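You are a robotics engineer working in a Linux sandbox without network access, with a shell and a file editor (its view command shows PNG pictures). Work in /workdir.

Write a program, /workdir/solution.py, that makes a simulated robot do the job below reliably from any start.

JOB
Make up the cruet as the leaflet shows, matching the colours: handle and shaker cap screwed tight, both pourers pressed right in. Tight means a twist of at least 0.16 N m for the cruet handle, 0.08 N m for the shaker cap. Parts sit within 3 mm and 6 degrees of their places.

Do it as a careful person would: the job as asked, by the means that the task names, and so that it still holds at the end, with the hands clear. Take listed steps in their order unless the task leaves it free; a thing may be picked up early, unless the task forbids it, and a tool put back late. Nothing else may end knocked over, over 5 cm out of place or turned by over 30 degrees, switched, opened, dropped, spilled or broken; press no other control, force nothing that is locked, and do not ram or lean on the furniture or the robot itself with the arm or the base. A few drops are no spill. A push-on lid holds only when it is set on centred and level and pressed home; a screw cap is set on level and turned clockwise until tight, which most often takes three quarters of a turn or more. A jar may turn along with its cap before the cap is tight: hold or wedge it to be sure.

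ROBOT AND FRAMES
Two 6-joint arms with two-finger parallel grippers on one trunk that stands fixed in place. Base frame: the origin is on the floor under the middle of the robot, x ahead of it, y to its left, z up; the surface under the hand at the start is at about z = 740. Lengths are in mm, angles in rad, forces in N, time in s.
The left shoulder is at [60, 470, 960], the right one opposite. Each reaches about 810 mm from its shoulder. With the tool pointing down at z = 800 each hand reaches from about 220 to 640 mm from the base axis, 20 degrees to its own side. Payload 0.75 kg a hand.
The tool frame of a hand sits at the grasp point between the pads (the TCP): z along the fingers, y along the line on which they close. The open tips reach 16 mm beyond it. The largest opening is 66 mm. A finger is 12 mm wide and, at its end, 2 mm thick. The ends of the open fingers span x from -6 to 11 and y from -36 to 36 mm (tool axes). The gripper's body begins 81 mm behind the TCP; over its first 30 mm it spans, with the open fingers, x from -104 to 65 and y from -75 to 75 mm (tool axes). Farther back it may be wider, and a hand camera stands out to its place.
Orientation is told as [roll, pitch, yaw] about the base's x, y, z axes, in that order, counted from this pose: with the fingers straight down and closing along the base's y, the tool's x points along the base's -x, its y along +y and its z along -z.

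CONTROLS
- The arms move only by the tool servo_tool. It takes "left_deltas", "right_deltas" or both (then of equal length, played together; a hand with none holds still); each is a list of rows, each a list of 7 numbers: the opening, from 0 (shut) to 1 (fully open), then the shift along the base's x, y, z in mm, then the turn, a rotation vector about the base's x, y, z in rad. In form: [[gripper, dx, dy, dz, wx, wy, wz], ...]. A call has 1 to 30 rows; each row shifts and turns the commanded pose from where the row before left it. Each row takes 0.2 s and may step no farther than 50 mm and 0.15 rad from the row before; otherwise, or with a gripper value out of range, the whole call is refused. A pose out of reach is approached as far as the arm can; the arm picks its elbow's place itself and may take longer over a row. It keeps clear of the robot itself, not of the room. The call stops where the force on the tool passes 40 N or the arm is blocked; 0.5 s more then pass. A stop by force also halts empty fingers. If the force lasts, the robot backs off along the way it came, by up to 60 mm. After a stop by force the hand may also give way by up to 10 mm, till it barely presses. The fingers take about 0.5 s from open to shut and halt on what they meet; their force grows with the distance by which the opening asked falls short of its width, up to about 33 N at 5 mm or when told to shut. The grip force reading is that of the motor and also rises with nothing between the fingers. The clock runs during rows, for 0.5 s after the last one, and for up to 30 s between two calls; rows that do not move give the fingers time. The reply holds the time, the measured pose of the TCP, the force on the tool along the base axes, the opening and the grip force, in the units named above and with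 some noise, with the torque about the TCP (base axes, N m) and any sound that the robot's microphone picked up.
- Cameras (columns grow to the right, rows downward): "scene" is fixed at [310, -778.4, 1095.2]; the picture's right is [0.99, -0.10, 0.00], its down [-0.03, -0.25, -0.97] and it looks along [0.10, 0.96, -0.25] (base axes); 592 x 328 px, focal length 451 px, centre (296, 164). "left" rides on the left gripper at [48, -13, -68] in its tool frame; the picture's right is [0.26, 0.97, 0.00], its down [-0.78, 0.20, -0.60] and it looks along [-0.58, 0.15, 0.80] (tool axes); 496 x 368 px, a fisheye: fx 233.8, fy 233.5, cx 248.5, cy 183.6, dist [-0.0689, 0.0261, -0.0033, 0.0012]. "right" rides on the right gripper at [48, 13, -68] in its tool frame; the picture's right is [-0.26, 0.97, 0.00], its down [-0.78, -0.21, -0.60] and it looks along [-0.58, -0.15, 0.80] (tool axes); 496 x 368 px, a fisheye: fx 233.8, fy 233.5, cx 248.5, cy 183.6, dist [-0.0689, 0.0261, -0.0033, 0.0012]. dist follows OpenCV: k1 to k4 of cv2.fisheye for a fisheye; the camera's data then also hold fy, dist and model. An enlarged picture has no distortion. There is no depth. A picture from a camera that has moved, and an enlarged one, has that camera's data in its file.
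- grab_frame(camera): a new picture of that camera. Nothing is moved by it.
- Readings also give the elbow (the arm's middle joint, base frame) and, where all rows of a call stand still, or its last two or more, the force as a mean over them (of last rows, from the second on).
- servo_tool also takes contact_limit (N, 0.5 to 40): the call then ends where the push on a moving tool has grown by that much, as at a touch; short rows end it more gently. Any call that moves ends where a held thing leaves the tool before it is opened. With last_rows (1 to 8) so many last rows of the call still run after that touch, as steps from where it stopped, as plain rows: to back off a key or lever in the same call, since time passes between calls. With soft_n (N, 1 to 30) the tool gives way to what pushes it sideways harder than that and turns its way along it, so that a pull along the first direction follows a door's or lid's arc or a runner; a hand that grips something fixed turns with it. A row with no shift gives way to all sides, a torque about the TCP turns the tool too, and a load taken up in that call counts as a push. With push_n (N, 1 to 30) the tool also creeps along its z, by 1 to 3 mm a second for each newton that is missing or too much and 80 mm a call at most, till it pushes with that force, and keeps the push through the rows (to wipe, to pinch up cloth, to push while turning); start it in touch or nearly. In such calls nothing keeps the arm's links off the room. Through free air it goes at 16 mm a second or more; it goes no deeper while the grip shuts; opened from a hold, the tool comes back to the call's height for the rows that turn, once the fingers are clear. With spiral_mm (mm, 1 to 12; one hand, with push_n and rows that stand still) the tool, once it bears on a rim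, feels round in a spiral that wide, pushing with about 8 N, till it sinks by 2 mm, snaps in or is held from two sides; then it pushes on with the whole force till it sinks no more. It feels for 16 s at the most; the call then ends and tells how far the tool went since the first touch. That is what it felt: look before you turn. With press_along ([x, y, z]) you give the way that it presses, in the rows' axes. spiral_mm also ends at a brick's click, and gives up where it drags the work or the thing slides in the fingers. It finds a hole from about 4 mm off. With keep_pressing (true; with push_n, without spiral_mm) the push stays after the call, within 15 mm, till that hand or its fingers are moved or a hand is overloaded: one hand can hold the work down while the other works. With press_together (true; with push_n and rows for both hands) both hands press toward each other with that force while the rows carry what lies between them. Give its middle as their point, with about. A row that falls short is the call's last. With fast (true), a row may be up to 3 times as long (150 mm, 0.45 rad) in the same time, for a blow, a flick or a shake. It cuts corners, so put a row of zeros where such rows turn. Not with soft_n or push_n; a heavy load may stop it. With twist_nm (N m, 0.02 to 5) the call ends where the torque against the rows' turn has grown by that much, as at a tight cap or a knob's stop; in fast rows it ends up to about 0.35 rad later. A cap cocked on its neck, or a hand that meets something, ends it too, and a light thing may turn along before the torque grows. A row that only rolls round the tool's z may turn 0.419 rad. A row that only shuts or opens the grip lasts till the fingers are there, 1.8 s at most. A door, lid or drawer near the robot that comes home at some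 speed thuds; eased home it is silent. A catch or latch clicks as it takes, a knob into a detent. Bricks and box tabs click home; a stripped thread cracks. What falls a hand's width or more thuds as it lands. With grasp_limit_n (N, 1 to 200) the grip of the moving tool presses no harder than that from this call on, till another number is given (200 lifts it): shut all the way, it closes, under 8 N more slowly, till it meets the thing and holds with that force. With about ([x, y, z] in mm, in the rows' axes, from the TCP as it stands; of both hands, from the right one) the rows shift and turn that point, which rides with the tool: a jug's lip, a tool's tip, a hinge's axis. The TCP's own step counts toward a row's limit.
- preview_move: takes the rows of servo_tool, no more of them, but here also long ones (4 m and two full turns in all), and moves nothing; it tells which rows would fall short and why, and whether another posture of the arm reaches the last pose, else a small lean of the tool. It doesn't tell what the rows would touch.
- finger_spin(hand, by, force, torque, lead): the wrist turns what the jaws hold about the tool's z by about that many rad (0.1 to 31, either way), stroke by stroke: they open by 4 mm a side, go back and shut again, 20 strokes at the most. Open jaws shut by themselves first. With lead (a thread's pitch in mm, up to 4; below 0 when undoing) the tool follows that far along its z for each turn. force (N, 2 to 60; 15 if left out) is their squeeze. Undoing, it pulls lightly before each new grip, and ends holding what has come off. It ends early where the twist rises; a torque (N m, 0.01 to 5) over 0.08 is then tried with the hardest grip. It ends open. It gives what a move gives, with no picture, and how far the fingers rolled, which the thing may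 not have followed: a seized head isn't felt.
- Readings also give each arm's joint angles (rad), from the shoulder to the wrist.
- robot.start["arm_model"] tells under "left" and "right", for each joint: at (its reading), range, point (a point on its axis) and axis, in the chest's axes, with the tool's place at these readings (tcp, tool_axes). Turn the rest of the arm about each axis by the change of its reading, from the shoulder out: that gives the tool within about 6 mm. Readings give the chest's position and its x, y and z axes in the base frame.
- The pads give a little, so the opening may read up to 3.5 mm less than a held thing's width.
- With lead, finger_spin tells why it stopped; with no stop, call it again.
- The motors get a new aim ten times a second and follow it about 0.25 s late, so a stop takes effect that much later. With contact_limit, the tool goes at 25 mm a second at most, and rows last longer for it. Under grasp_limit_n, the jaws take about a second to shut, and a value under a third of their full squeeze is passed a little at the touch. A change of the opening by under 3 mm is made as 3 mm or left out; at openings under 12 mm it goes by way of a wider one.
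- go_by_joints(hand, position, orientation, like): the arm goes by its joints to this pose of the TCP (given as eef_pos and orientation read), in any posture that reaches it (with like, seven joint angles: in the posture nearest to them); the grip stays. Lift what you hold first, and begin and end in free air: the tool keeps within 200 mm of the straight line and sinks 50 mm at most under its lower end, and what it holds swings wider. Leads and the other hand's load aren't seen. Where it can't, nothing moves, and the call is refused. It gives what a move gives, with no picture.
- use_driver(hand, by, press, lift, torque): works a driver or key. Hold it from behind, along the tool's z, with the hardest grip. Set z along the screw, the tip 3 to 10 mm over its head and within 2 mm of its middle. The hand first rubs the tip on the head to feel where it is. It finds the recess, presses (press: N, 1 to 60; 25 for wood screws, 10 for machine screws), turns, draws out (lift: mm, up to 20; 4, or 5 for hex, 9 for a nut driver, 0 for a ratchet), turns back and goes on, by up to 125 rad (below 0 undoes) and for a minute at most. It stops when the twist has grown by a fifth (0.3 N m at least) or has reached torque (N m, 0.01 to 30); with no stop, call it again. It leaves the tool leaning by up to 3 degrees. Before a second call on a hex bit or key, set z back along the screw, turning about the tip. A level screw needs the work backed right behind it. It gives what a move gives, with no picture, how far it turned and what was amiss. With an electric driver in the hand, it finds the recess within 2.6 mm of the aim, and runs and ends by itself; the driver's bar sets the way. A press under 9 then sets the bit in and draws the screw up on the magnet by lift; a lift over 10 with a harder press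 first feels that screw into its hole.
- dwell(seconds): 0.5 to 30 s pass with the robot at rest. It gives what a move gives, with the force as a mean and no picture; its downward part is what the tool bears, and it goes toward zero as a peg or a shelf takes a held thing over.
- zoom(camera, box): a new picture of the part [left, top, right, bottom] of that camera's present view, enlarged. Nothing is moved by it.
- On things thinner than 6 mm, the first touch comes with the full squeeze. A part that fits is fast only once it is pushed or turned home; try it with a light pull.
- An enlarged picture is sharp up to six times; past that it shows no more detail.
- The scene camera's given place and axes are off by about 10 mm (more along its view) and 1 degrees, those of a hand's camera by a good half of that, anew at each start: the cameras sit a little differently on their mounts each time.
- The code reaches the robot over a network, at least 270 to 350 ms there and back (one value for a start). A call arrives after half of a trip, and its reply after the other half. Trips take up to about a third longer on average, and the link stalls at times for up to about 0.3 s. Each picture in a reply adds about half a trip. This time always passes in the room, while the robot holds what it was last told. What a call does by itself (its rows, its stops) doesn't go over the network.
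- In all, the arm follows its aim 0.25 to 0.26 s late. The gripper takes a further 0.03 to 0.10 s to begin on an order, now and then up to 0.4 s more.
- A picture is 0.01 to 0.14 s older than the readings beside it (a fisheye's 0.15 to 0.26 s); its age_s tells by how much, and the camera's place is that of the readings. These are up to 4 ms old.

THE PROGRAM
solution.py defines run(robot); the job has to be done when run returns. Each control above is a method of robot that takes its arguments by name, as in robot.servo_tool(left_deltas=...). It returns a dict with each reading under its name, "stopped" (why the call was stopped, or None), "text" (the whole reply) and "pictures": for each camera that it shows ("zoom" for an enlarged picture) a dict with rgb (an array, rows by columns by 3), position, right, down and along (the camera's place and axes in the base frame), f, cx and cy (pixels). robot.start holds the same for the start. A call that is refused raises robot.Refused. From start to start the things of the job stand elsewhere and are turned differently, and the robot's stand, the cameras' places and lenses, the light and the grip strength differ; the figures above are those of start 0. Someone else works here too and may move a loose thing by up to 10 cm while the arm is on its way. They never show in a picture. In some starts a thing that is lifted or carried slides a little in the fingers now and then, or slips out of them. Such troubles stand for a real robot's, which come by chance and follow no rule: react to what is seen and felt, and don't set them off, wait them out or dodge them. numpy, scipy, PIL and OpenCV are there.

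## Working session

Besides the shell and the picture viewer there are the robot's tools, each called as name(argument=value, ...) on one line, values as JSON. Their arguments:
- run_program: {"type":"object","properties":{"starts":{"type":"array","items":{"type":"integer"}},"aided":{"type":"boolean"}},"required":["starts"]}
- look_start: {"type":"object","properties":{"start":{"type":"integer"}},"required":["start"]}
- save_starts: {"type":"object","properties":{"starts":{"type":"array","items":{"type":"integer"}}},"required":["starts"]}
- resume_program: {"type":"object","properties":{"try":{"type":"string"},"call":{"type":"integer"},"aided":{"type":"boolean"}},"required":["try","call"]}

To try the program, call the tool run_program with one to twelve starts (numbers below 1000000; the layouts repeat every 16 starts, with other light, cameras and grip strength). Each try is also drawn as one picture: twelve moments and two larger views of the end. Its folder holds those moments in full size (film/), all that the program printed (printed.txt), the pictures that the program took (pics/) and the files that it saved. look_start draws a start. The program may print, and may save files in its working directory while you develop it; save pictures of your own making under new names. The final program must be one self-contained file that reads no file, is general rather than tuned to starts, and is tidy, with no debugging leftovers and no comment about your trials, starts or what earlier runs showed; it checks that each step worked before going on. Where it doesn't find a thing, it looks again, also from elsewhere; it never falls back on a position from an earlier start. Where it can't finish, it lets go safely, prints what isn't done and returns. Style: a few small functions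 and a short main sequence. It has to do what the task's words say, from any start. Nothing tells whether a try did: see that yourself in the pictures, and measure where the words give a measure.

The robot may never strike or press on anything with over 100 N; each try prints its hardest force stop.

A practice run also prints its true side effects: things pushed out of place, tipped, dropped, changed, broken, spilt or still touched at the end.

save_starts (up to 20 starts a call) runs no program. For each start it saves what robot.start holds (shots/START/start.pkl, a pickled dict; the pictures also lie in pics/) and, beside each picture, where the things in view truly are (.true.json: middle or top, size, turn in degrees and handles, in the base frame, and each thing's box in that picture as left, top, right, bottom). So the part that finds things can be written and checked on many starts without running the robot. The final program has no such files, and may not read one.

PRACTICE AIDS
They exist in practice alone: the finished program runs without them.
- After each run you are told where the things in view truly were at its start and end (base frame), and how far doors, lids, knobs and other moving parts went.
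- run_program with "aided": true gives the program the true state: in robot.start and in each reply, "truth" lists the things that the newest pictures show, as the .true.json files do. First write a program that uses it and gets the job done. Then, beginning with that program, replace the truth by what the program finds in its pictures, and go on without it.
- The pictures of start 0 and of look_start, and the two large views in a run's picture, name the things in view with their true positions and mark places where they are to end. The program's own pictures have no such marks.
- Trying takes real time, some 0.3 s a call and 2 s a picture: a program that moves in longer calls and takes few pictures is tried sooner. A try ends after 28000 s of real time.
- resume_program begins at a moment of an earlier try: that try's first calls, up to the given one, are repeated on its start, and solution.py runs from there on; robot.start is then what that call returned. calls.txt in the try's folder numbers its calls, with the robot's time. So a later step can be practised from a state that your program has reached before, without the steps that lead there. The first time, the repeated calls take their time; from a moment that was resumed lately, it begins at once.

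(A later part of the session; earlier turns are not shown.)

```bash
cd /workdir; cat src/c_shapes.py src/e_arm.py
```

```text
# ---------------------------------------------------------------- shapes

# grasps differ by their tilt from a thing's axis and their spin about it
SPINS = about(Z, np.radians(np.arange(0, 360, 10)))


def strew(corners, step):
    """Points along the lines between pairs of corners, and the line of each."""
    run = corners[:, 1] - corners[:, 0]
    count = np.ceil(norm(run, axis=1) / step).astype(int)
    line = np.repeat(np.arange(len(run)), count)
    share = np.concatenate([(np.arange(n) + 0.5) / n for n in count])
    return corners[line, 0] + run[line] * share[:, None], line


def ring_points(r, z, angle):
    return np.stack(np.broadcast_arrays(r * np.cos(angle), r * np.sin(angle), z), -1)


class Lathe:
    """A turned piece of one colour.

    Its profile of (radius, height) runs anticlockwise; no rim shows at the height `faint`."""

    def __init__(self, colour, profile, at=(0, 0, 0), stretch=1, faint=None):
        self.colour, self.profile, self.faint = colour, np.array(profile, float), faint
        self.place = shift(at) @ np.diag([stretch, 1, 1, 1])
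        sides = np.stack([self.profile, np.roll(self.profile, -1, 0)], 1)
        run = sides[:, 1] - sides[:, 0]
        self.normal = run[:, ::-1] * [1, -1] / norm(run, axis=1)[:, None]
        self.marks, self.side = strew(sides, 2.5)
        angle = np.arange(24) * np.pi / 12
        self.corners = carry(self.place, ring_points(*self.profile.T[..., None], angle).reshape(-1, 3))

        width, height = (2 * self.profile.max(0) + [100, 200]).astype(int)
        inside = cv2.fillPoly(np.zeros((height, width), np.uint8), [np.int32(2 * self.profile + [0, 100])], 1)
        self.table = (distance_transform_edt(1 - inside) - distance_transform_edt(inside) + inside) / 2

        area = self.marks[:, 0] * (self.normal[self.side] > -0.5).all(1)
        some = np.searchsorted(np.cumsum(area) / area.sum(), (np.arange(24) + 0.5) / 24)
        angle = 2.4 * np.arange(24)
        self.spots = carry(self.place, ring_points(*self.marks[some].T, angle))
        self.spot_normals = ring_points(*self.normal[self.side[some]].T, angle)

    def distance(self, points):
        p = carry(inv(self.place), points)
        where = [2 * p[..., 2] + 100, 2 * np.hypot(p[..., 0], p[..., 1])]
        return map_coordinates(self.table, where, order=1, mode="nearest")

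    def outline(self, eye):
        """Points on the rims and flanks that show as edges from the eye, and their directions."""
        e = (inv(self.place) @ np.r_[eye, 1])[:3]
        far, toward = np.hypot(*e[:2]), np.arctan2(e[1], e[0])
        (r, z), (nr, nz) = self.profile.T, self.normal.T
        angle = np.linspace(0, 2 * np.pi, int(16 + 1.2 * r.max()), endpoint=False)
        facing = np.outer(nr, far * np.cos(angle)) + (nz * (e[2] - z) - nr * r)[:, None] > 0
        sharp = (self.normal * np.roll(self.normal, 1, 0)).sum(1) < 0.6
        rim = (facing != np.roll(facing, 1, 0)) | facing & sharp[:, None]
        i, k = np.nonzero(rim & ((r > 0) & (z != self.faint))[:, None])
        points, along = [ring_points(r[i], z[i], toward + angle[k])], [ring_points(1, 0, toward + angle[k] + np.pi / 2)]
        (r, z), (nr, nz) = self.marks.T, self.normal[self.side].T
        cosine = (nr * r - nz * (e[2] - z)) / (nr * far + 1e-9)
        i = (np.abs(cosine) < 1) & (nr > 0.1)
        for angle in toward + np.outer([1, -1], np.arccos(cosine[i])):
            points.append(ring_points(r[i], z[i], angle))
            along.append(ring_points(-nz[i], nr[i], angle))
        return carry(self.place, np.vstack(points)), np.vstack(along) @ self.place[:3, :3].T


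class Hull:
    """A convex piece of one colour, with the lines that show as edges."""

    def __init__(self, colour, corners, lines):
        self.colour, self.corners, self.lines = colour, np.array(corners, float), np.array(lines, float)
        self.planes = np.unique(ConvexHull(self.corners).equations.round(5), axis=0)
        self.spots = np.linspace(0.9, -0.9, 6)[:, None, None] * (self.corners - self.corners.mean(0))
        self.spots = (self.spots + self.corners.mean(0)).reshape(-1, 3)
        self.spot_normals = 0 * self.spots

    def distance(self, points):
        return (points @ self.planes[:, :3].T + self.planes[:, 3]).max(-1)

    def outline(self, _eye):
        points, line = strew(self.lines, 3)
        run = self.lines[line, 1] - self.lines[line, 0]
        return points, run / norm(run, axis=1)[:, None]


def box(colour, x, y, z):
    corners = np.array(list(itertools.product((-x / 2, x / 2), (-y / 2, y / 2), (0, z))))
    return Hull(colour, corners, [(a, b) for a, b in itertools.combinations(corners, 2) if (a != b).sum() == 1])


def turned(colour, *flank, **how):
    return Lathe(colour, [(0, flank[0][1]), *flank, (0, flank[-1][1])], **how)


def ring(colour, x, y, outer):
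    return Lathe(colour, [(outer - 3, 0), (outer, 0), (outer, 18), (outer - 2.5, 18)], (x, y, 14))


def bottle(colour):
    return [turned(colour, (24, 0), (24, 38)), turned("white", (24, 38), (24, 55)),
            turned(colour, (24, 55), (24, 68), (12.5, 88), (12.5, 106), (7.5, 106), (7, 88))]


def pourer(colour):
    return [turned("black", (7, 0), (7, 15)), turned(colour, (11.5, 15), (11.5, 26), (8.5, 28)),
            turned("steel", (3.5, 28), (3.5, 45), faint=45), turned(None, (3.5, 45), (11, 60), (10, 63))]


def fingers(gap):
    blade = [(-1, 0, 16), (8, 0, 16), (-1, 2, 16), (8, 2, 16), (-23, 6, -45), (-23, 28, -45), (20, 26, -40), (19, 6, -45)]
    root = [(-23, 6, -45), (-23, 28, -45), (20, 23, -32), (30, 29, -40), (30, 29, -55), (18, 7, -56),
            *itertools.product((-21, 21), (9, 28), [-81])]
    lines = [[(6.78, 0.08, 15.63), (0.36, -0.09, 15.34)], [(-1.52, 0.18, 14.69), (-23.08, 6.15, -45.58)],
             [(8.2, 2.19, 16.78), (18.1, 22.32, -31.14)], [(17.02, 7.47, -56.18), (6.2, 7.13, -56.26)],
             [(7.76, 4.63, -28.71), (9.43, 5.79, -38.16)]]
    return [Hull("black", *[(np.array(points) + gap / 2 * Y) * [1, side, 1] for points in piece])
            for side in (1, -1) for piece in ((blade, lines[:3]), (root, lines[3:]))]


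class Grip:
    """A waist of a thing: its height and width, how far the fingertips reach past it, how much wider they open,
    and the tilts in degrees at which they stay clear of the rest of it."""

    def __init__(self, height, width, past, spare, least=0, most=110):
        self.waist, self.width, self.opening = height * Z, width, width + spare
        self.tilts = np.radians([tilt for tilt in range(-most, most + 1, 5) if abs(tilt) >= least])[:, None]
        self.pinch = np.array([3.5, 0, 16 - past])
        self.tools = SPINS @ shift(self.waist) @ about(Y, self.tilts) @ DOWN @ shift(-self.pinch)


class Thing(Frame):
    """A rigid thing made of pieces; one with no colour only takes up room. It has no parent until it is found.

    rests: the ways it may be found, each (pose over the table, height of its clearest features, step of
    the headings to try); grips: where it may be taken, the first being the one to seat it by."""

    def __init__(self, name, pieces, rests=(), *grips):
        super().__init__()
        self.name, self.rests, self.grips = name, rests, [Grip(*grip) for grip in grips]
        self.bulk, self.pieces = pieces, [piece for piece in pieces if piece.colour]
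        self.hub = grips[0][0] * Z if grips else self.hub
        corners = np.vstack([piece.corners for piece in pieces])
        self.middle = (corners.min(0) + corners.max(0)) / 2
        self.size = norm(corners - self.middle, axis=1).max()
        self.skin = np.vstack([corners[::3]] + [piece.spots for piece in pieces])

    def centre(self):
        return carry(self.pose(), self.middle[None])[0]

    def distance(self, points):
        points = carry(inv(self.pose()), points)
        found = norm(points - self.middle, axis=-1) - self.size
        near = found < 70
        found[near] = np.min([piece.distance(points[near]) for piece in self.bulk], 0)
        return found

    def hides(self, eye, points):
        """Which of the points lie behind this thing, seen from the eye."""
        back = inv(self.pose())
        eye, points = carry(back, eye[None])[0], carry(back, points)
        length = norm(points - eye, axis=1)
        ray, hidden = (points - eye) / length[:, None], np.zeros(len(points), bool)
        for piece in self.pieces:
            middle = (piece.corners.min(0) + piece.corners.max(0)) / 2
            size, near = norm(piece.corners - middle, axis=1).max() + 2, ray @ (middle - eye)
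            i = ~hidden & (norm(middle - eye) ** 2 - near ** 2 < size ** 2) & (near - size < length)
            if i.any():
                steps = np.clip(near[i, None] + np.linspace(-size, size, 50), 0, length[i, None])
                depth = piece.distance(eye + ray[i, None] * steps[..., None]).min(1)
                hidden[i] = depth < (1 if self.name == "fingers" else -0.8)
        return hidden


class Balls:
    """An arm's room, as balls."""

    def __init__(self, centres, radii):
        self.centres, self.radii = centres, radii

    def distance(self, points):
        return (cdist(points.reshape(-1, 3), self.centres) - self.radii).min(1).reshape(points.shape[:-1])

    def hides(self, eye, points):
        rays, centres = points - eye, self.centres - eye
        share = np.clip(rays @ centres.T / (rays ** 2).sum(1)[:, None], 0, 1)
        return (norm(rays[:, None] * share[..., None] - centres, axis=2) < self.radii).any(1)


def standing(features, foot=0, step=360):
    return shift(foot * Z), features, step


def lying(foot, step, rise=0.0):
    return shift(foot * Z) @ about(Y, np.pi / 2 - rise), foot + 3, step


STAND = Thing("stand", [turned("wood", (78, 0), (80, 2.5), (80, 11.5), (79.5, 13), (77.5, 14), stretch=95 / 80),
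                        ring("red", 58, 0, 28), ring("green", -58, 0, 28), ring("white", 0, -50, 22),
                        ring("black", 0, 50, 20), turned("steel", (9, 14), (9, 18), (3, 18), (3, 32))],
              [standing(23, step=10)])
BLOCK = Thing("parts block", [box("pine", 170, 50, 23)], [standing(23, step=5)])
OIL, VINEGAR = [Thing(name, bottle(colour), [standing(75), lying(24, 10)], (98, 25, 6, 14))
                for name, colour in (("oil bottle", "green"), ("vinegar bottle", "red"))]
SHAKER = Thing("salt shaker", [turned("white", (18, 0), (18, 46), (14.7, 46), (14.7, 54), (11.3, 54), (11.3, 5), faint=5)],
               [standing(52), lying(18, 12)], (33, 36, 6, 14))
CAP = Thing("shaker cap", [turned("steel", (18.5, 0), (18.5, 12), (12, 14.5), (1, 15))], [standing(11)], (11, 37, 6, 14))
PEPPER = Thing("pepper pot", [turned("black", (16, 0), (16, 51.5), (11.5, 58))],
               [standing(52), lying(16, 12)], (37, 32, 6, 14))
HANDLE = Thing("handle", [turned("steel", (7.5, 0), (7.5, 18), (5, 23), (5, 135)),
                          turned("wood", (11, 135), (15.7, 141), (15.7, 156.5), (11, 162))],
               [standing(155, foot=5), lying(7.5, 5, rise=0.055)], (151, 31, 6, 14), (112, 10, 4, 10))
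GREEN_POURER, RED_POURER = [Thing(colour + " pourer", pourer(colour), [standing(33, foot=8), lying(11.5, 12)],
                                  (22, 23, 3.5, 11, 0, 150), (4, 14, 4, 8, 85, 150), (38.5, 7, 4, 9, 55, 100))
                            for colour in ("green", "red")]
THINGS = [STAND, BLOCK, OIL, VINEGAR, SHAKER, CAP, PEPPER, HANDLE, GREEN_POURER, RED_POURER]
FITTINGS = [HANDLE, GREEN_POURER, RED_POURER]
ARMS = []


def known(*but):
    return [thing for thing in THINGS if thing.parent and thing not in but]


def in_hand():
    return [thing for thing in THINGS if isinstance(thing.parent, Hand)]


# where each part belongs: on what, where on it, how far it sinks in, and how much of that takes a turn or a push
SEATS = {HANDLE: (STAND, (0, 0, 18.5), 13.5, 4.5), PEPPER: (STAND, (0, 50, 14), 18, 0),
         OIL: (STAND, (-58, 0, 15), 17, 0), VINEGAR: (STAND, (58, 0, 15), 17, 0),
         GREEN_POURER: (OIL, (0, 0, 91), 15, 6), RED_POURER: (VINEGAR, (0, 0, 91), 15, 6),
         SHAKER: (STAND, (0, -50, 14), 18, 0), CAP: (SHAKER, (0, 0, 46), 8, 3)}
MOUNTED, CAPTIVE = set(), set()  # parts that are finished, and those that their thread or fit already holds


def seat(thing):
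    base, at = SEATS[thing][:2]
    return base.pose() @ shift(at)


def off_seat(thing):
    """How far the thing is beside its seat, above it, and askew."""
    T = inv(seat(thing)) @ thing.pose()
    return norm(T[:2, 3]), T[2, 3], norm(T[:2, 2])


def sunk_in(thing, leaning=0.12):
    beside, above, askew = off_seat(thing)
    return beside < 7 and -4 < above < max(SEATS[thing][3], 2) + 3 and askew < leaning


def at_home(thing, slack):
    DEBUG('  off seat', thing.name, *(np.array(off_seat(thing)) * [1, 1, 57.3]).round(1))
    return sunk_in(thing, 0.1) and off_seat(thing)[1] < slack

# ---------------------------------------------------------------- the arms

OPEN = 66.0
FRICTION = np.array([5, 12, 7, 2, 2, 3]) / 1000  # how far each joint trails its aim, in rad
NIMBLE = np.diag(np.array([3, 2, 2, 10, 10, 10]) / 1000) ** 2
SAG = np.array([0, 17, 10, 0, 2, 0]) / 1000
STIFFNESS = np.array([43, 265, 227, 10.4, 37, 10.4]) * 1000  # N mm per rad
BODY = np.array([*itertools.product((-10, 10), np.linspace(-62, 62, 7), [-91], [13]),
                 (-85, 10, -118, 20), (-85, -10, -118, 20), (-62, 10, -130, 17), (-62, -10, -130, 17),
                 (-35, 0, -125, 18), (56, 13, -77, 15), (35, 13, -84, 9),
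                 (0, 0, -120, 27), (0, 0, -150, 32), (0, 0, -180, 38), (0, 0, -205, 38)])
FINGER = np.array([(x, 1 + 0.25 * s, 16 - s, 1 + 0.15 * s) for s in (1, 5, 10, 17, 26, 38, 52, 68, 85)
                   for x in np.linspace(-0.2 * s, 7 + 0.1 * s + 0.1 * s * (50 < s < 70), 3)])


class Arm:
    def __init__(self, robot, name, side):
        self.robot, self.name, self.side, self.reply = robot, name, side, robot.start
        self.hand, self.signs = Hand(np.array([60, 470 * side, 960])), np.array([-side, 1, 1, -side, 1, -side])
        self.fingers = Thing("fingers", fingers(OPEN))
        self.fingers.parent, self.opening, self.grip = self.hand, OPEN, None
        self.read()
        self.mount = inv(self.hand.pose()) @ camera_pose(robot.start["pictures"][name])
        self.camera = Frame(self.hand, self.mount, loose(5, 5, 0.01, 0.01))
        self.aim, self.lean, self.load = self.hand.q - SAG, np.zeros(6), np.zeros(6)

    def other(self):
        return next(arm for arm in ARMS if arm is not self)

    def held(self):
        return next((thing for thing in THINGS if thing.parent is self.hand), None)

    def pinch(self):
        return carry(self.hand.pose(), self.grip.pinch[None])[0]

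    def told(self, what):
        return np.array(self.reply[f"{self.name}_{what}"])

    def read(self):
        """Takes in the last readings. The tool's place refines the coarser joint readings."""
        self.hand.read(np.delete(self.told("joint angles"), 2) * self.signs)
        miss = self.told("eef_pos") - chain(self.hand.shoulder, self.hand.q)[-1][:3, 3]
        self.hand.q = self.hand.q + np.linalg.pinv(self.hand.jacobian()[:3]) @ miss
        self.gap = float(self.told("finger_gap"))
        self.fingers.pieces = fingers(self.gap)

    def call(self, control, **arguments):
        try:
            reply = getattr(self.robot, control)(**arguments)
        except self.robot.Refused as refusal:
            raise Trouble(f"a move was refused: {refusal}") from None
        for arm in ARMS:
            arm.reply = reply
            arm.read()
        return reply["stopped"]

    def picture(self):
        shot = self.robot.grab_frame(camera=self.name)["pictures"][self.name]
        self.hand.read(self.joints_for(camera_pose(shot) @ inv(self.mount)))
        return Picture(self, shot)

    def joints(self):
        return self.hand.q + self.hand.error()

    def joints_for(self, T):
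        return joints_for(self.hand.shoulder, T)

    def balls(self, q=None, gap=None):
        """The room that hand and forearm take; the farther from the TCP, the more is allowed for error."""
        frames = chain(self.hand.shoulder, self.joints() if q is None else q)
        finger = FINGER + [0, (self.gap if gap is None else gap) / 2, 0, 0]
        hand = np.vstack([finger, finger * [1, -1, 1, 1], BODY * [1, -self.side, 1, 1]])
        forearm = carry(frames[2], np.outer(np.arange(0, 270, 33), Z))
        return Balls(np.concatenate([carry(frames[-1], hand[:, :3]), forearm], -2),
                     np.r_[hand[:, 3] + 0.04 * np.abs(hand[:, 2] - 16).clip(0, 150), [42] * 9])

    def follow(self, path, push=0.0, **limits):
        """Moves through the joint angles, allowing for friction, while pushing down with that force."""
        if np.isnan(path).any():
            raise Trouble("out of reach")
        q, aims = self.joints(), [self.aim]
        for goal in path:
            lean = np.clip(self.lean + (goal - q) / 0.006, -1, 1)
            *joints, tool = chain(self.hand.shoulder, goal)
            load = [np.cross(T[:3, :3] @ axis, (T - tool)[:3, 3])[2] for T, axis in zip(joints, AXES)] / STIFFNESS * push
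            aims.append(aims[-1] + goal - q + FRICTION * (lean - self.lean) + load - self.load)
            q, self.lean, self.load = goal, lean, load
        return self.send(np.clip(aims[1:], -np.pi + 0.1, HIGHEST), **limits)

    def relax(self):
        """Takes off the push that has built up against what the tool touches."""
        self.lean, self.load = np.zeros(6), np.zeros(6)
        self.send(np.linspace(self.aim, self.hand.q - SAG, 4)[1:])

    def send(self, aims, **limits):
        poses, self.aim, rows = chain(self.hand.shoulder, np.vstack([self.aim, aims]))[-1], aims[-1], []
        for step in map(difference, poses, poses[1:]):
            count = int(max(norm(step[:3]) / 45, norm(step[3:]) / 0.14)) + 1
            rows += [[self.opening / OPEN, *(step / count).tolist()]] * count
        for first in range(0, len(rows), 30):
            stopped = self.call("servo_tool", **{self.name + "_deltas": rows[first:first + 30]}, **limits)
            dropped = self.gap < 2.5 and self.held()
            if stopped or dropped:
                self.aim, self.lean, self.load = self.hand.q - SAG, np.zeros(6), np.zeros(6)
            if dropped:
                dropped.parent = None
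                raise Trouble(f"the {dropped.name} slipped out of the fingers")
            if stopped:
                return stopped

    def line(self, T, step=12):
        """Moves the tool straight to the pose, as far as the arm reaches."""
        here = self.hand.pose()
        way = difference(here, T)
        count = int(max(norm(way[:3]) / step, norm(way[3:]) / 0.08)) + 1
        share = np.linspace(0, 1, count + 1)[1:, None]
        path = self.joints_for(pose(share * way[3:], here[:3, 3] + share * way[:3]) @ shift(-here[:3, 3]) @ here)
        path = path[path[:, 2] > 0.3]
        if not len(path):
            raise Trouble("out of reach")
        return self.follow(path)

    def glide(self, T, way, point):
        """Brings that point of the tool to its place in the pose, in short steps along the direction `way`.

        Shoulder and elbow stick when they turn back, so side errors are mostly left to the wrist.
        Returns how far it stays short."""
        due = np.inf
        for _ in range(25):
            here = self.hand.pose() @ shift(point)
            miss = difference(here, T @ shift(point))
            short = miss[:3] @ way
            aside = miss - np.r_[short * way, 0, 0, 0]
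            TRACE('    glide', round(short, 1), round(due, 1), (aside * [1, 1, 1, 1000, 1000, 1000]).round(1), self.told('contact_force'))
            if short < 0.8 or short - due > 9:
                break
            onward = np.clip(short / 3, min(short, 2), 6)
            due = min(due, short) - onward
            J = twists(shift(-here[:3, 3])) @ self.hand.screws()
            gain = NIMBLE @ J.T @ inv(J @ NIMBLE @ J.T + np.diag(loose(0.3, 0.3, 0.015, 0.015) ** 2))
            step = np.linalg.solve(J, np.r_[way * onward, 0, 0, 0]) + 0.65 * gain @ aside
            if self.follow(self.joints()[None] + step):
                raise Trouble("the hand met something")
        return short

    def jaws(self, opening, force=200):
        self.opening = float(np.clip(opening, 0, OPEN))
        rows = [[self.opening / OPEN, 0, 0, 0, 0, 0, 0]] * 2
        self.call("servo_tool", **{self.name + "_deltas": rows}, grasp_limit_n=force)
```

```bash
cd /workdir; ls runs/048_start134 runs/048_start134/film; cat runs/048_start134/printed.txt; tail -60 runs/048_start134/calls.txt | cut -c1-200; ls runs/048_start134/pics | tail -30
```

```text
runs/048_start134:
calls.txt
film
film.png
pics
printed.txt
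solution.py

runs/048_start134/film:
00_0s.png
01_37s.png
02_105s.png
03_152s.png
04_242s.png
05_343s.png
06_531s.png
07_737s.png
08_908s.png
09_1061s.png
10_1311s.png
11_1483s.png
Trouble: there is no place to put the red pourer down
Trouble: there is no place to put the red pourer down
Trouble: there is no place to put the red pourer down
Trouble: there is no place to put the red pourer down
Not done: red pourer, salt shaker, shaker cap
627 1286.4 s servo_tool
628 1288.3 s servo_tool
629 1288.8 s grab_frame
630 1303.0 s servo_tool
631 1304.5 s servo_tool
632 1310.8 s servo_tool
633 1316.9 s servo_tool
634 1322.9 s servo_tool
635 1324.3 s servo_tool
636 1327.9 s servo_tool
637 1328.3 s grab_frame
638 1331.1 s servo_tool
639 1331.5 s grab_frame
640 1333.6 s servo_tool
641 1334.0 s grab_frame
642 1338.0 s servo_tool
643 1341.6 s servo_tool
644 1342.0 s grab_frame
645 1347.2 s servo_tool
646 1347.5 s grab_frame
647 1351.7 s servo_tool
648 1352.1 s grab_frame
649 1355.8 s servo_tool
650 1372.9 s servo_tool
651 1374.4 s servo_tool
652 1375.7 s servo_tool
653 1379.2 s servo_tool
654 1379.6 s grab_frame
655 1382.4 s servo_tool
656 1382.8 s grab_frame
657 1385.0 s servo_tool
658 1385.4 s grab_frame
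659 1389.3 s servo_tool
660 1393.1 s servo_tool
661 1393.4 s grab_frame
662 1398.7 s servo_tool
663 1399.0 s grab_frame
664 1403.2 s servo_tool
665 1403.6 s grab_frame
666 1407.2 s servo_tool
667 1425.9 s servo_tool
668 1427.4 s servo_tool
669 1430.2 s servo_tool
670 1431.5 s servo_tool
671 1435.1 s servo_tool
672 1435.5 s grab_frame
673 1438.3 s servo_tool
674 1438.7 s grab_frame
675 1440.9 s servo_tool
676 1441.3 s grab_frame
677 1445.3 s servo_tool
678 1449.0 s servo_tool
679 1449.4 s grab_frame
680 1454.5 s servo_tool
681 1454.9 s grab_frame
682 1459.1 s servo_tool
683 1459.5 s grab_frame
684 1463.1 s servo_tool
685 1481.6 s servo_tool
686 1483.2 s servo_tool
703_left.json
703_left.png
705_left.json
705_left.png
707_left.json
707_left.png
713_left.json
713_left.png
716_left.json
716_left.png
718_left.json
718_left.png
721_left.json
721_left.png
723_left.json
723_left.png
725_left.json
725_left.png
732_left.json
732_left.png
734_left.json
734_left.png
736_left.json
736_left.png
739_left.json
739_left.png
741_left.json
741_left.png
744_left.json
744_left.png
```

View /workdir/runs/048_start134/film.png

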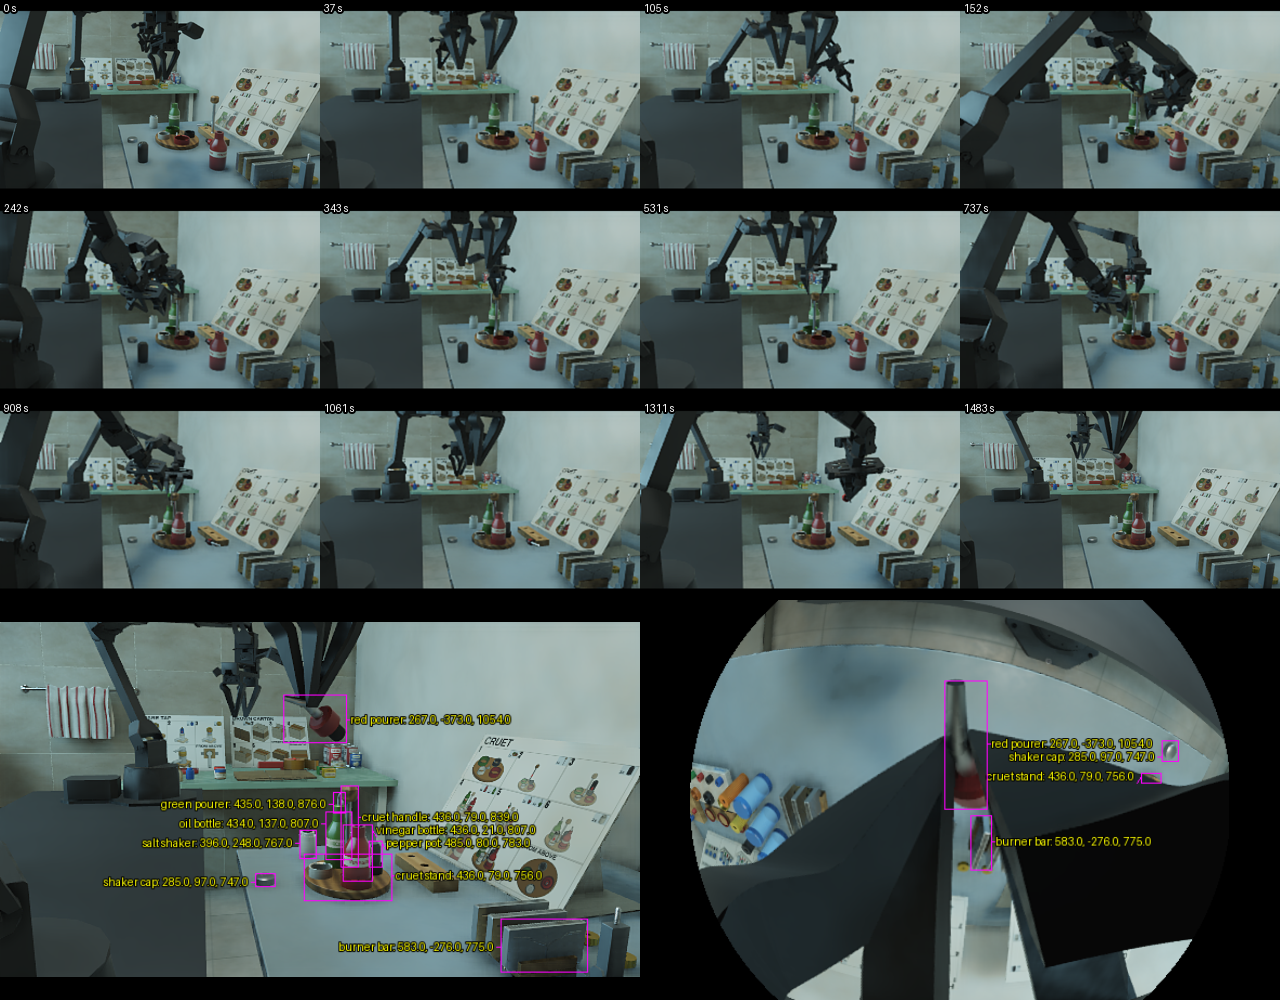

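View /workdir/runs/048_start143/film.png

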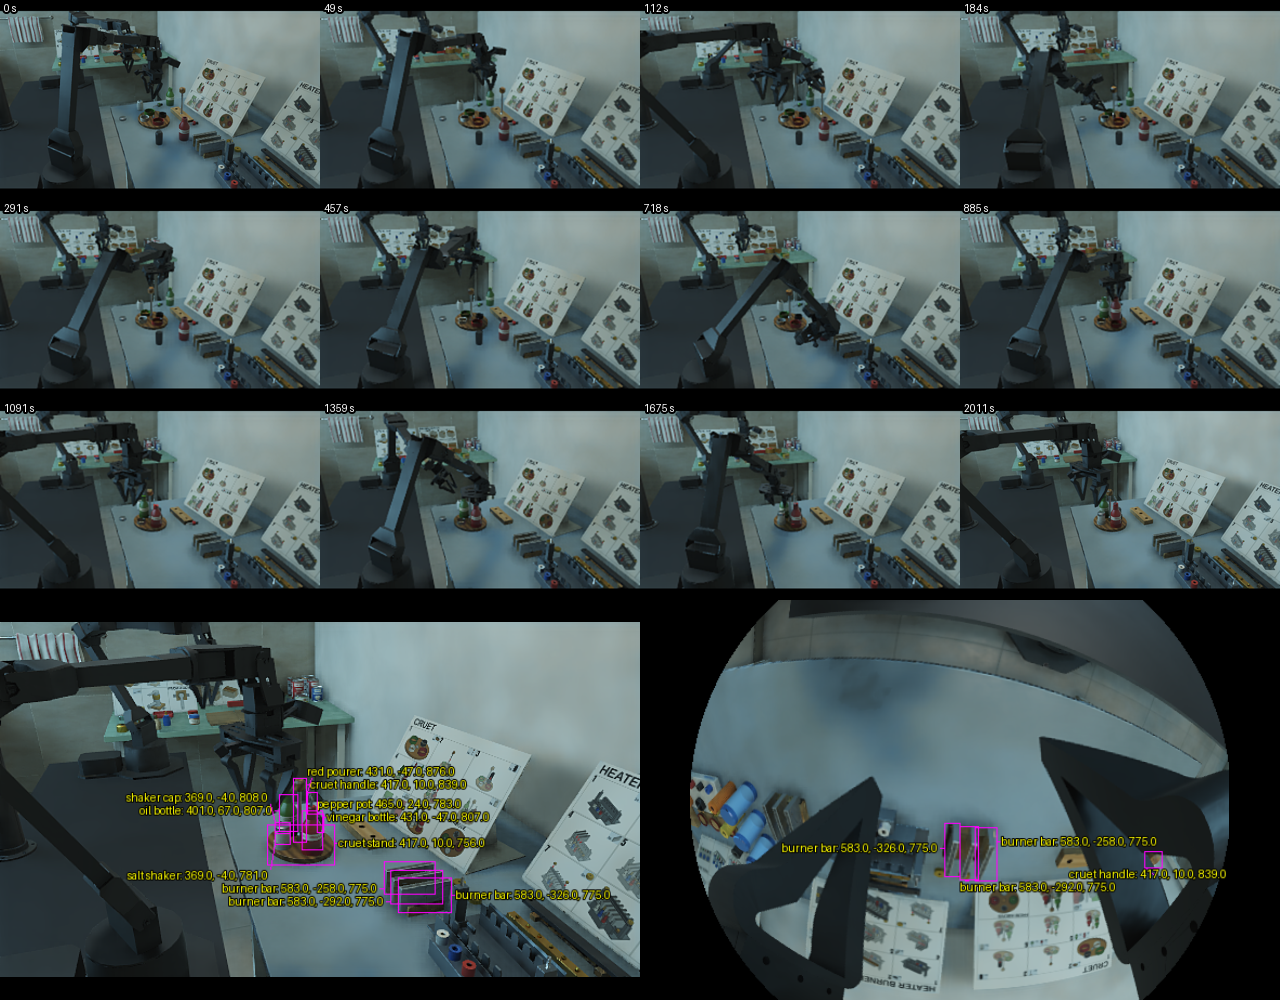

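```bash
cd /workdir; ls runs/048_start134/pics | grep png | awk -F_ '$1>660' | tr '\n' ' '; cat mont.py; sed -n 575,630p runs/048_start134/calls.txt
```

```text
661_right.png 663_right.png 666_right.png 668_right.png 671_right.png 676_right.png 678_right.png 687_right.png 696_left.png 698_left.png 700_left.png 703_left.png 705_left.png 707_left.png 713_left.png 716_left.png 718_left.png 721_left.png 723_left.png 725_left.png 732_left.png 734_left.png 736_left.png 739_left.png 741_left.png 744_left.png import sys
from PIL import Image, ImageDraw
def mont(fs,cols,out='v/m.png',scale=1):
    ims=[Image.open(f).convert('RGB') if isinstance(f,str) else Image.fromarray(f) for f in fs]
    if scale!=1: ims=[i.resize((int(i.width*scale),int(i.height*scale)),Image.LANCZOS) for i in ims]
    w=max(i.width for i in ims);h=max(i.height for i in ims)
    W=Image.new('RGB',(w*cols,h*((len(ims)+cols-1)//cols)))
    for k,i in enumerate(ims):
        W.paste(i,((k%cols)*w,(k//cols)*h))
        if isinstance(fs[k],str): ImageDraw.Draw(W).text(((k%cols)*w+2,(k//cols)*h+2),fs[k].split('/')[-1][:-4],fill=(255,255,0))
    W.save(out)
if __name__=='__main__': mont(sys.argv[3:],int(sys.argv[1]),scale=float(sys.argv[2]))
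575 1162.5 s servo_tool
576 1163.9 s servo_tool
577 1165.3 s servo_tool
578 1167.9 s servo_tool
579 1169.1 s servo_tool
580 1170.7 s servo_tool
581 1172.1 s servo_tool
582 1173.8 s servo_tool
583 1177.6 s servo_tool
584 1181.3 s servo_tool
585 1182.6 s servo_tool
586 1186.2 s servo_tool
587 1186.6 s grab_frame
588 1189.4 s servo_tool
589 1189.8 s grab_frame
590 1192.0 s servo_tool
591 1192.5 s grab_frame
592 1196.5 s servo_tool
593 1200.2 s servo_tool
594 1200.6 s grab_frame
595 1205.8 s servo_tool
596 1206.2 s grab_frame
597 1210.5 s servo_tool
598 1210.9 s grab_frame
599 1214.5 s servo_tool
600 1216.1 s servo_tool
601 1219.7 s servo_tool
602 1220.1 s grab_frame
603 1222.8 s servo_tool
604 1223.2 s grab_frame
605 1225.3 s servo_tool
606 1225.7 s grab_frame
607 1229.7 s servo_tool
608 1233.4 s servo_tool
609 1233.8 s grab_frame
610 1239.1 s servo_tool
611 1239.5 s grab_frame
612 1243.7 s servo_tool
613 1244.1 s grab_frame
614 1247.7 s servo_tool
615 1265.5 s servo_tool
616 1270.1 s servo_tool
617 1274.6 s servo_tool
618 1275.1 s grab_frame
619 1277.0 s servo_tool
620 1277.4 s grab_frame
621 1279.3 s servo_tool
622 1280.4 s servo_tool
623 1281.5 s servo_tool
624 1282.7 s servo_tool
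625 1283.8 s servo_tool
626 1285.0 s servo_tool
627 1286.4 s servo_tool
628 1288.3 s servo_tool
629 1288.8 s grab_frame
630 1303.0 s servo_tool
```

```bash
cd /workdir; ls runs/048_start134/pics | grep png | tr '\n' ' '; P=runs/048_start134/pics; python3 mont.py 3 0.9 $P/663_right.png $P/666_right.png $P/668_right.png $P/671_right.png $P/676_right.png $P/678_right.png $P/687_right.png $P/700_left.png $P/707_left.png
```

```text
000_left.png 000_right.png 000_scene.png 006_left.png 009_left.png 012_left.png 016_left.png 019_left.png 021_left.png 027_right.png 029_right.png 032_right.png 036_right.png 039_right.png 041_right.png 050_left.png 052_left.png 063_left.png 069_right.png 070_left.png 073_right.png 074_left.png 088_right.png 089_left.png 094_right.png 095_left.png 098_right.png 099_left.png 108_right.png 109_left.png 114_right.png 115_left.png 118_right.png 119_left.png 128_right.png 129_left.png 136_right.png 137_left.png 140_right.png 141_left.png 155_right.png 156_left.png 161_right.png 162_left.png 169_left.png 171_left.png 192_left.png 194_left.png 215_left.png 217_left.png 238_left.png 240_left.png 262_left.png 264_left.png 285_left.png 287_left.png 306_left.png 309_left.png 326_left.png 333_left.png 335_left.png 345_left.png 350_right.png 351_left.png 354_right.png 355_left.png 366_right.png 367_left.png 372_right.png 373_left.png 379_left.png 381_left.png 392_left.png 395_right.png 396_left.png 399_right.png 400_left.png 412_right.png 413_left.png 418_right.png 419_left.png 424_right.png 426_right.png 435_right.png 442_left.png 443_right.png 446_left.png 447_right.png 465_left.png 466_right.png 470_left.png 471_right.png 478_left.png 480_left.png 490_left.png 497_right.png 498_left.png 502_right.png 503_left.png 515_right.png 516_left.png 520_right.png 521_left.png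 525_left.png 527_left.png 546_left.png 548_left.png 565_left.png 571_right.png 573_right.png 590_left.png 593_left.png 595_left.png 598_left.png 600_left.png 602_left.png 606_right.png 608_right.png 610_right.png 613_right.png 615_right.png 618_right.png 623_right.png 625_right.png 644_left.png 646_left.png 648_left.png 651_left.png 653_left.png 655_left.png 659_right.png 661_right.png 663_right.png 666_right.png 668_right.png 671_right.png 676_right.png 678_right.png 687_right.png 696_left.png 698_left.png 700_left.png 703_left.png 705_left.png 707_left.png 713_left.png 716_left.png 718_left.png 721_left.png 723_left.png 725_left.png 732_left.png 734_left.png 736_left.png 739_left.png 741_left.png 744_left.png 
```

View /workdir/v/m.png

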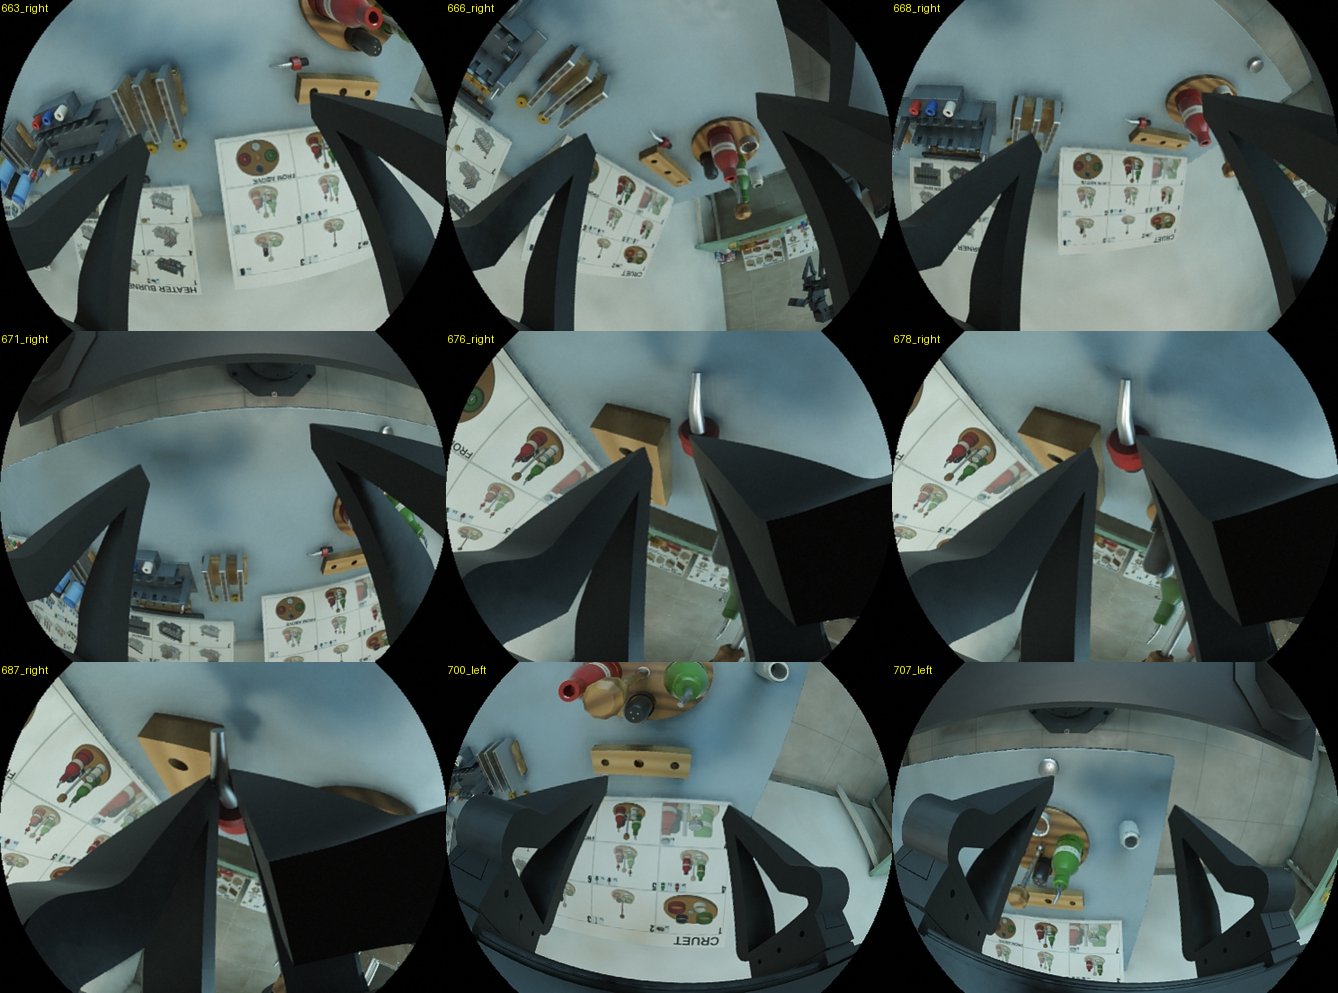

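```bash
cd /workdir; P=runs/048_start134/pics; python3 mont.py 3 0.9 $P/032_right.png $P/571_right.png $P/573_right.png $P/610_right.png $P/623_right.png $P/625_right.png $P/663_right.png $P/678_right.png $P/687_right.png; cat $P/687_right.json; cat src/b_belief.py src/a_geom.py
```

```text
{"position": [538.2, -131.7, 826.7], "right": [-0.9426, 0.0929, -0.3209], "down": [-0.2928, 0.2324, 0.9275], "along": [0.1608, 0.9682, -0.1918], "f": 233.8, "cx": 248.5, "cy": 183.6, "fy": 233.5, "dist": [-0.0689, 0.0261, -0.0033, 0.0012], "model": "fisheye", "age_s": 0.211}
# ---------------------------------------------------------------- what is known, and how well

class Belief:
    """All uncertain numbers and their covariance."""

    def __init__(self):
        self.x, self.cov = np.zeros(0), np.zeros((0, 0))

    def add(self, spread):
        part = slice(len(self.x), len(self.x) + 6)
        self.x, self.cov = np.pad(self.x, (0, 6)), np.pad(self.cov, (0, 6))
        self.loosen(part, spread)
        return part

    def loosen(self, part, spread, keep=1.0):
        self.x[part] *= keep
        self.cov[part] *= np.reshape(keep, (-1, 1))
        self.cov[:, part] *= keep
        self.cov[part, part] += np.diag(np.square(spread))

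    def learn(self, H, miss, spread):
        gain = self.cov @ H.T @ inv(H @ self.cov @ H.T + np.diag(np.square(spread)))
        self.x, self.cov = self.x + gain @ miss, self.cov - gain @ H @ self.cov


BELIEF = Belief()


def loose(along, up=None, tilt=0.0, spin=0.0):
    return np.array([along, along, along if up is None else up, tilt, tilt, spin])


class Frame:
    """A pose on a parent frame, uncertain in the parent's axes; it turns about its point `hub`."""
    hub = np.zeros(3)

    def __init__(self, parent=None, local=np.eye(4), spread=loose(0)):
        self.parent, self.local, self.part = parent, local, BELIEF.add(spread)

    def base(self):
        return self.parent.pose() if self.parent else np.eye(4)

    def pose(self):
        x, at = BELIEF.x[self.part], carry(self.local, self.hub[None])[0]
        return self.base() @ pose(x[3:], at + x[:3]) @ shift(-at) @ self.local

    def pivot(self):
        return twists(self.base() @ shift(carry(self.local, self.hub[None])[0] + BELIEF.x[self.part][:3]))

    def sway(self):
        """How the pose moves with each number of the belief."""
        J = self.parent.sway() if self.parent else np.zeros((6, len(BELIEF.x)))
        J[:, self.part] += self.pivot()
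        return J

    def put(self, parent, T, spread):
        """Begins anew at the pose T."""
        self.parent, self.local = parent, inv(parent.pose()) @ T
        BELIEF.loosen(self.part, spread, keep=0)

    def attach(self, parent, spread):
        """Rides on another parent from now on."""
        T, J = self.pose(), self.sway() - parent.sway()
        self.parent, self.local = parent, inv(parent.pose()) @ T
        BELIEF.x[self.part] = 0
        G = np.eye(len(BELIEF.x))
        G[self.part] = inv(self.pivot()) @ J
        BELIEF.cov = G @ BELIEF.cov @ G.T
        BELIEF.loosen(self.part, spread)


FLOOR = Frame(None, shift(TABLE * Z), loose(0, 3))


class Hand:
    """The tool's frame: the joint readings with their fixed errors and their changing play."""
    PLAY = np.array([2, 2, 2.5, 3, 3, 3]) / 1000

    def __init__(self, shoulder):
        self.shoulder, self.q = shoulder, np.zeros(6)
        self.offset, self.play = BELIEF.add([0.03] * 6), BELIEF.add(self.PLAY)

    def read(self, q):
        keep = np.exp(-0.02 - 3 * np.abs(q - self.q).max())
        BELIEF.loosen(self.play, self.PLAY * np.sqrt(1 - keep ** 2), keep)
        self.q = q

    def error(self):
        return BELIEF.x[self.offset] + BELIEF.x[self.play]

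    def pose(self):
        return chain(self.shoulder, self.q + self.error())[-1]

    def screws(self):
        frames = chain(self.shoulder, self.q + self.error())
        return np.transpose([twists(T)[:, 3:] @ axis for T, axis in zip(frames, AXES)])

    def jacobian(self):
        """The TCP's shift and turn for each joint."""
        return twists(shift(-self.pose()[:3, 3])) @ self.screws()

    def sway(self):
        J = np.zeros((6, len(BELIEF.x)))
        J[:, self.offset] = J[:, self.play] = self.screws()
        return J
"""Makes up the cruet in the leaflet's order.

The hand cameras find the parts by colour and outline. One filter keeps the parts' poses together with
the arms' and cameras' errors, so every picture also calibrates the robot. The job itself is at the end
of the file: run, assemble, mount. Lengths are in mm.
"""
import contextlib
import itertools

import cv2
import numpy as np
from numpy.linalg import inv, norm
from scipy.ndimage import distance_transform_edt, map_coordinates
from scipy.sparse.csgraph import dijkstra
from scipy.spatial import ConvexHull
from scipy.spatial.distance import cdist
from scipy.spatial.transform import Rotation

X, Y, Z = np.eye(3)
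TABLE = 740.0
RANDOM = np.random.default_rng(0)


class Trouble(Exception):
    """A step did not work."""


class NoWay(Trouble):
    """A move was not begun, for want of room."""


# ---------------------------------------------------------------- poses (4x4, alone or in stacks)

def pose(turn=(0, 0, 0), at=(0, 0, 0)):
    turn, at = np.broadcast_arrays(np.asarray(turn, float), np.asarray(at, float))
    T = np.zeros(turn.shape[:-1] + (4, 4))
    T[..., :3, :3] = Rotation.from_rotvec(turn.reshape(-1, 3).copy()).as_matrix().reshape(turn.shape + (3,))
    T[..., :3, 3], T[..., 3, 3] = at, 1
    return T


def about(axis, angle):
    return pose(np.multiply.outer(angle, axis))


def shift(at):
    return pose(at=at)


def carry(T, points):
    return points @ T[..., :3, :3].swapaxes(-1, -2) + T[..., None, :3, 3]


def difference(A, B):
    """The shift and the turn that lead from pose A to pose B."""
    return np.r_[B[:3, 3] - A[:3, 3], Rotation.from_matrix(B[:3, :3] @ A[:3, :3].T).as_rotvec()]


def twists(T):
    """Small shifts and turns in the axes of T, as twists about the base's origin."""
    R = T[:3, :3]
    return np.block([[R, np.cross(T[:3, 3], R.T).T], [0 * R, R]])


DOWN = about(Y, np.pi)

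# ---------------------------------------------------------------- the arm's geometry

AXES = np.array([Z, Y, Y, Z, Y, Z])
LINKS = shift([[0, 0, 0], [59.55, 0, 300], [0, 0, 300], [0, 0, 0], [0, 0, 0], [0, 0, 199.8]])
LOWEST = np.array([-3.05, -1.81, 0.5, -3.05, 0.2, -3.05])
HIGHEST = np.array([3.05, 1.22, 3.10, 3.05, 2.19, 3.05])


def chain(shoulder, q):
    """The poses of the six joints and of the tool."""
    T, frames = shift(shoulder), []
    for i in range(6):
        frames.append(T @ about(AXES[i], q[..., i]))
        T = frames[-1] @ LINKS[i]
    return frames + [T]


def joints_for(shoulder, T):
    """Joint angles for tool poses; nan where out of reach."""
    w = T[..., :3, 3] - 199.8 * T[..., :3, 2] - shoulder
    upper, fore, crook = np.hypot(59.55, 300), 300, np.arctan2(59.55, 300)
    cosine = ((w ** 2).sum(-1) - upper ** 2 - fore ** 2) / (2 * upper * fore)
    bend = np.arccos(np.clip(cosine, -1, 1))
    heading = np.arctan2(w[..., 1], w[..., 0])
    lean = (np.arctan2(norm(w[..., :2], axis=-1), w[..., 2])
            - np.arctan2(fore * np.sin(bend), upper + fore * np.cos(bend)))
    M = about(Y, -lean - bend) @ about(Z, -heading) @ T
    q = np.stack([heading, lean - crook, bend + crook, np.arctan2(M[..., 1, 2], M[..., 0, 2]),
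                  np.arccos(np.clip(M[..., 2, 2], -1, 1)), np.arctan2(M[..., 2, 1], -M[..., 2, 0])], -1)
    return np.where((np.abs(cosine) < 1)[..., None], q, np.nan)
```

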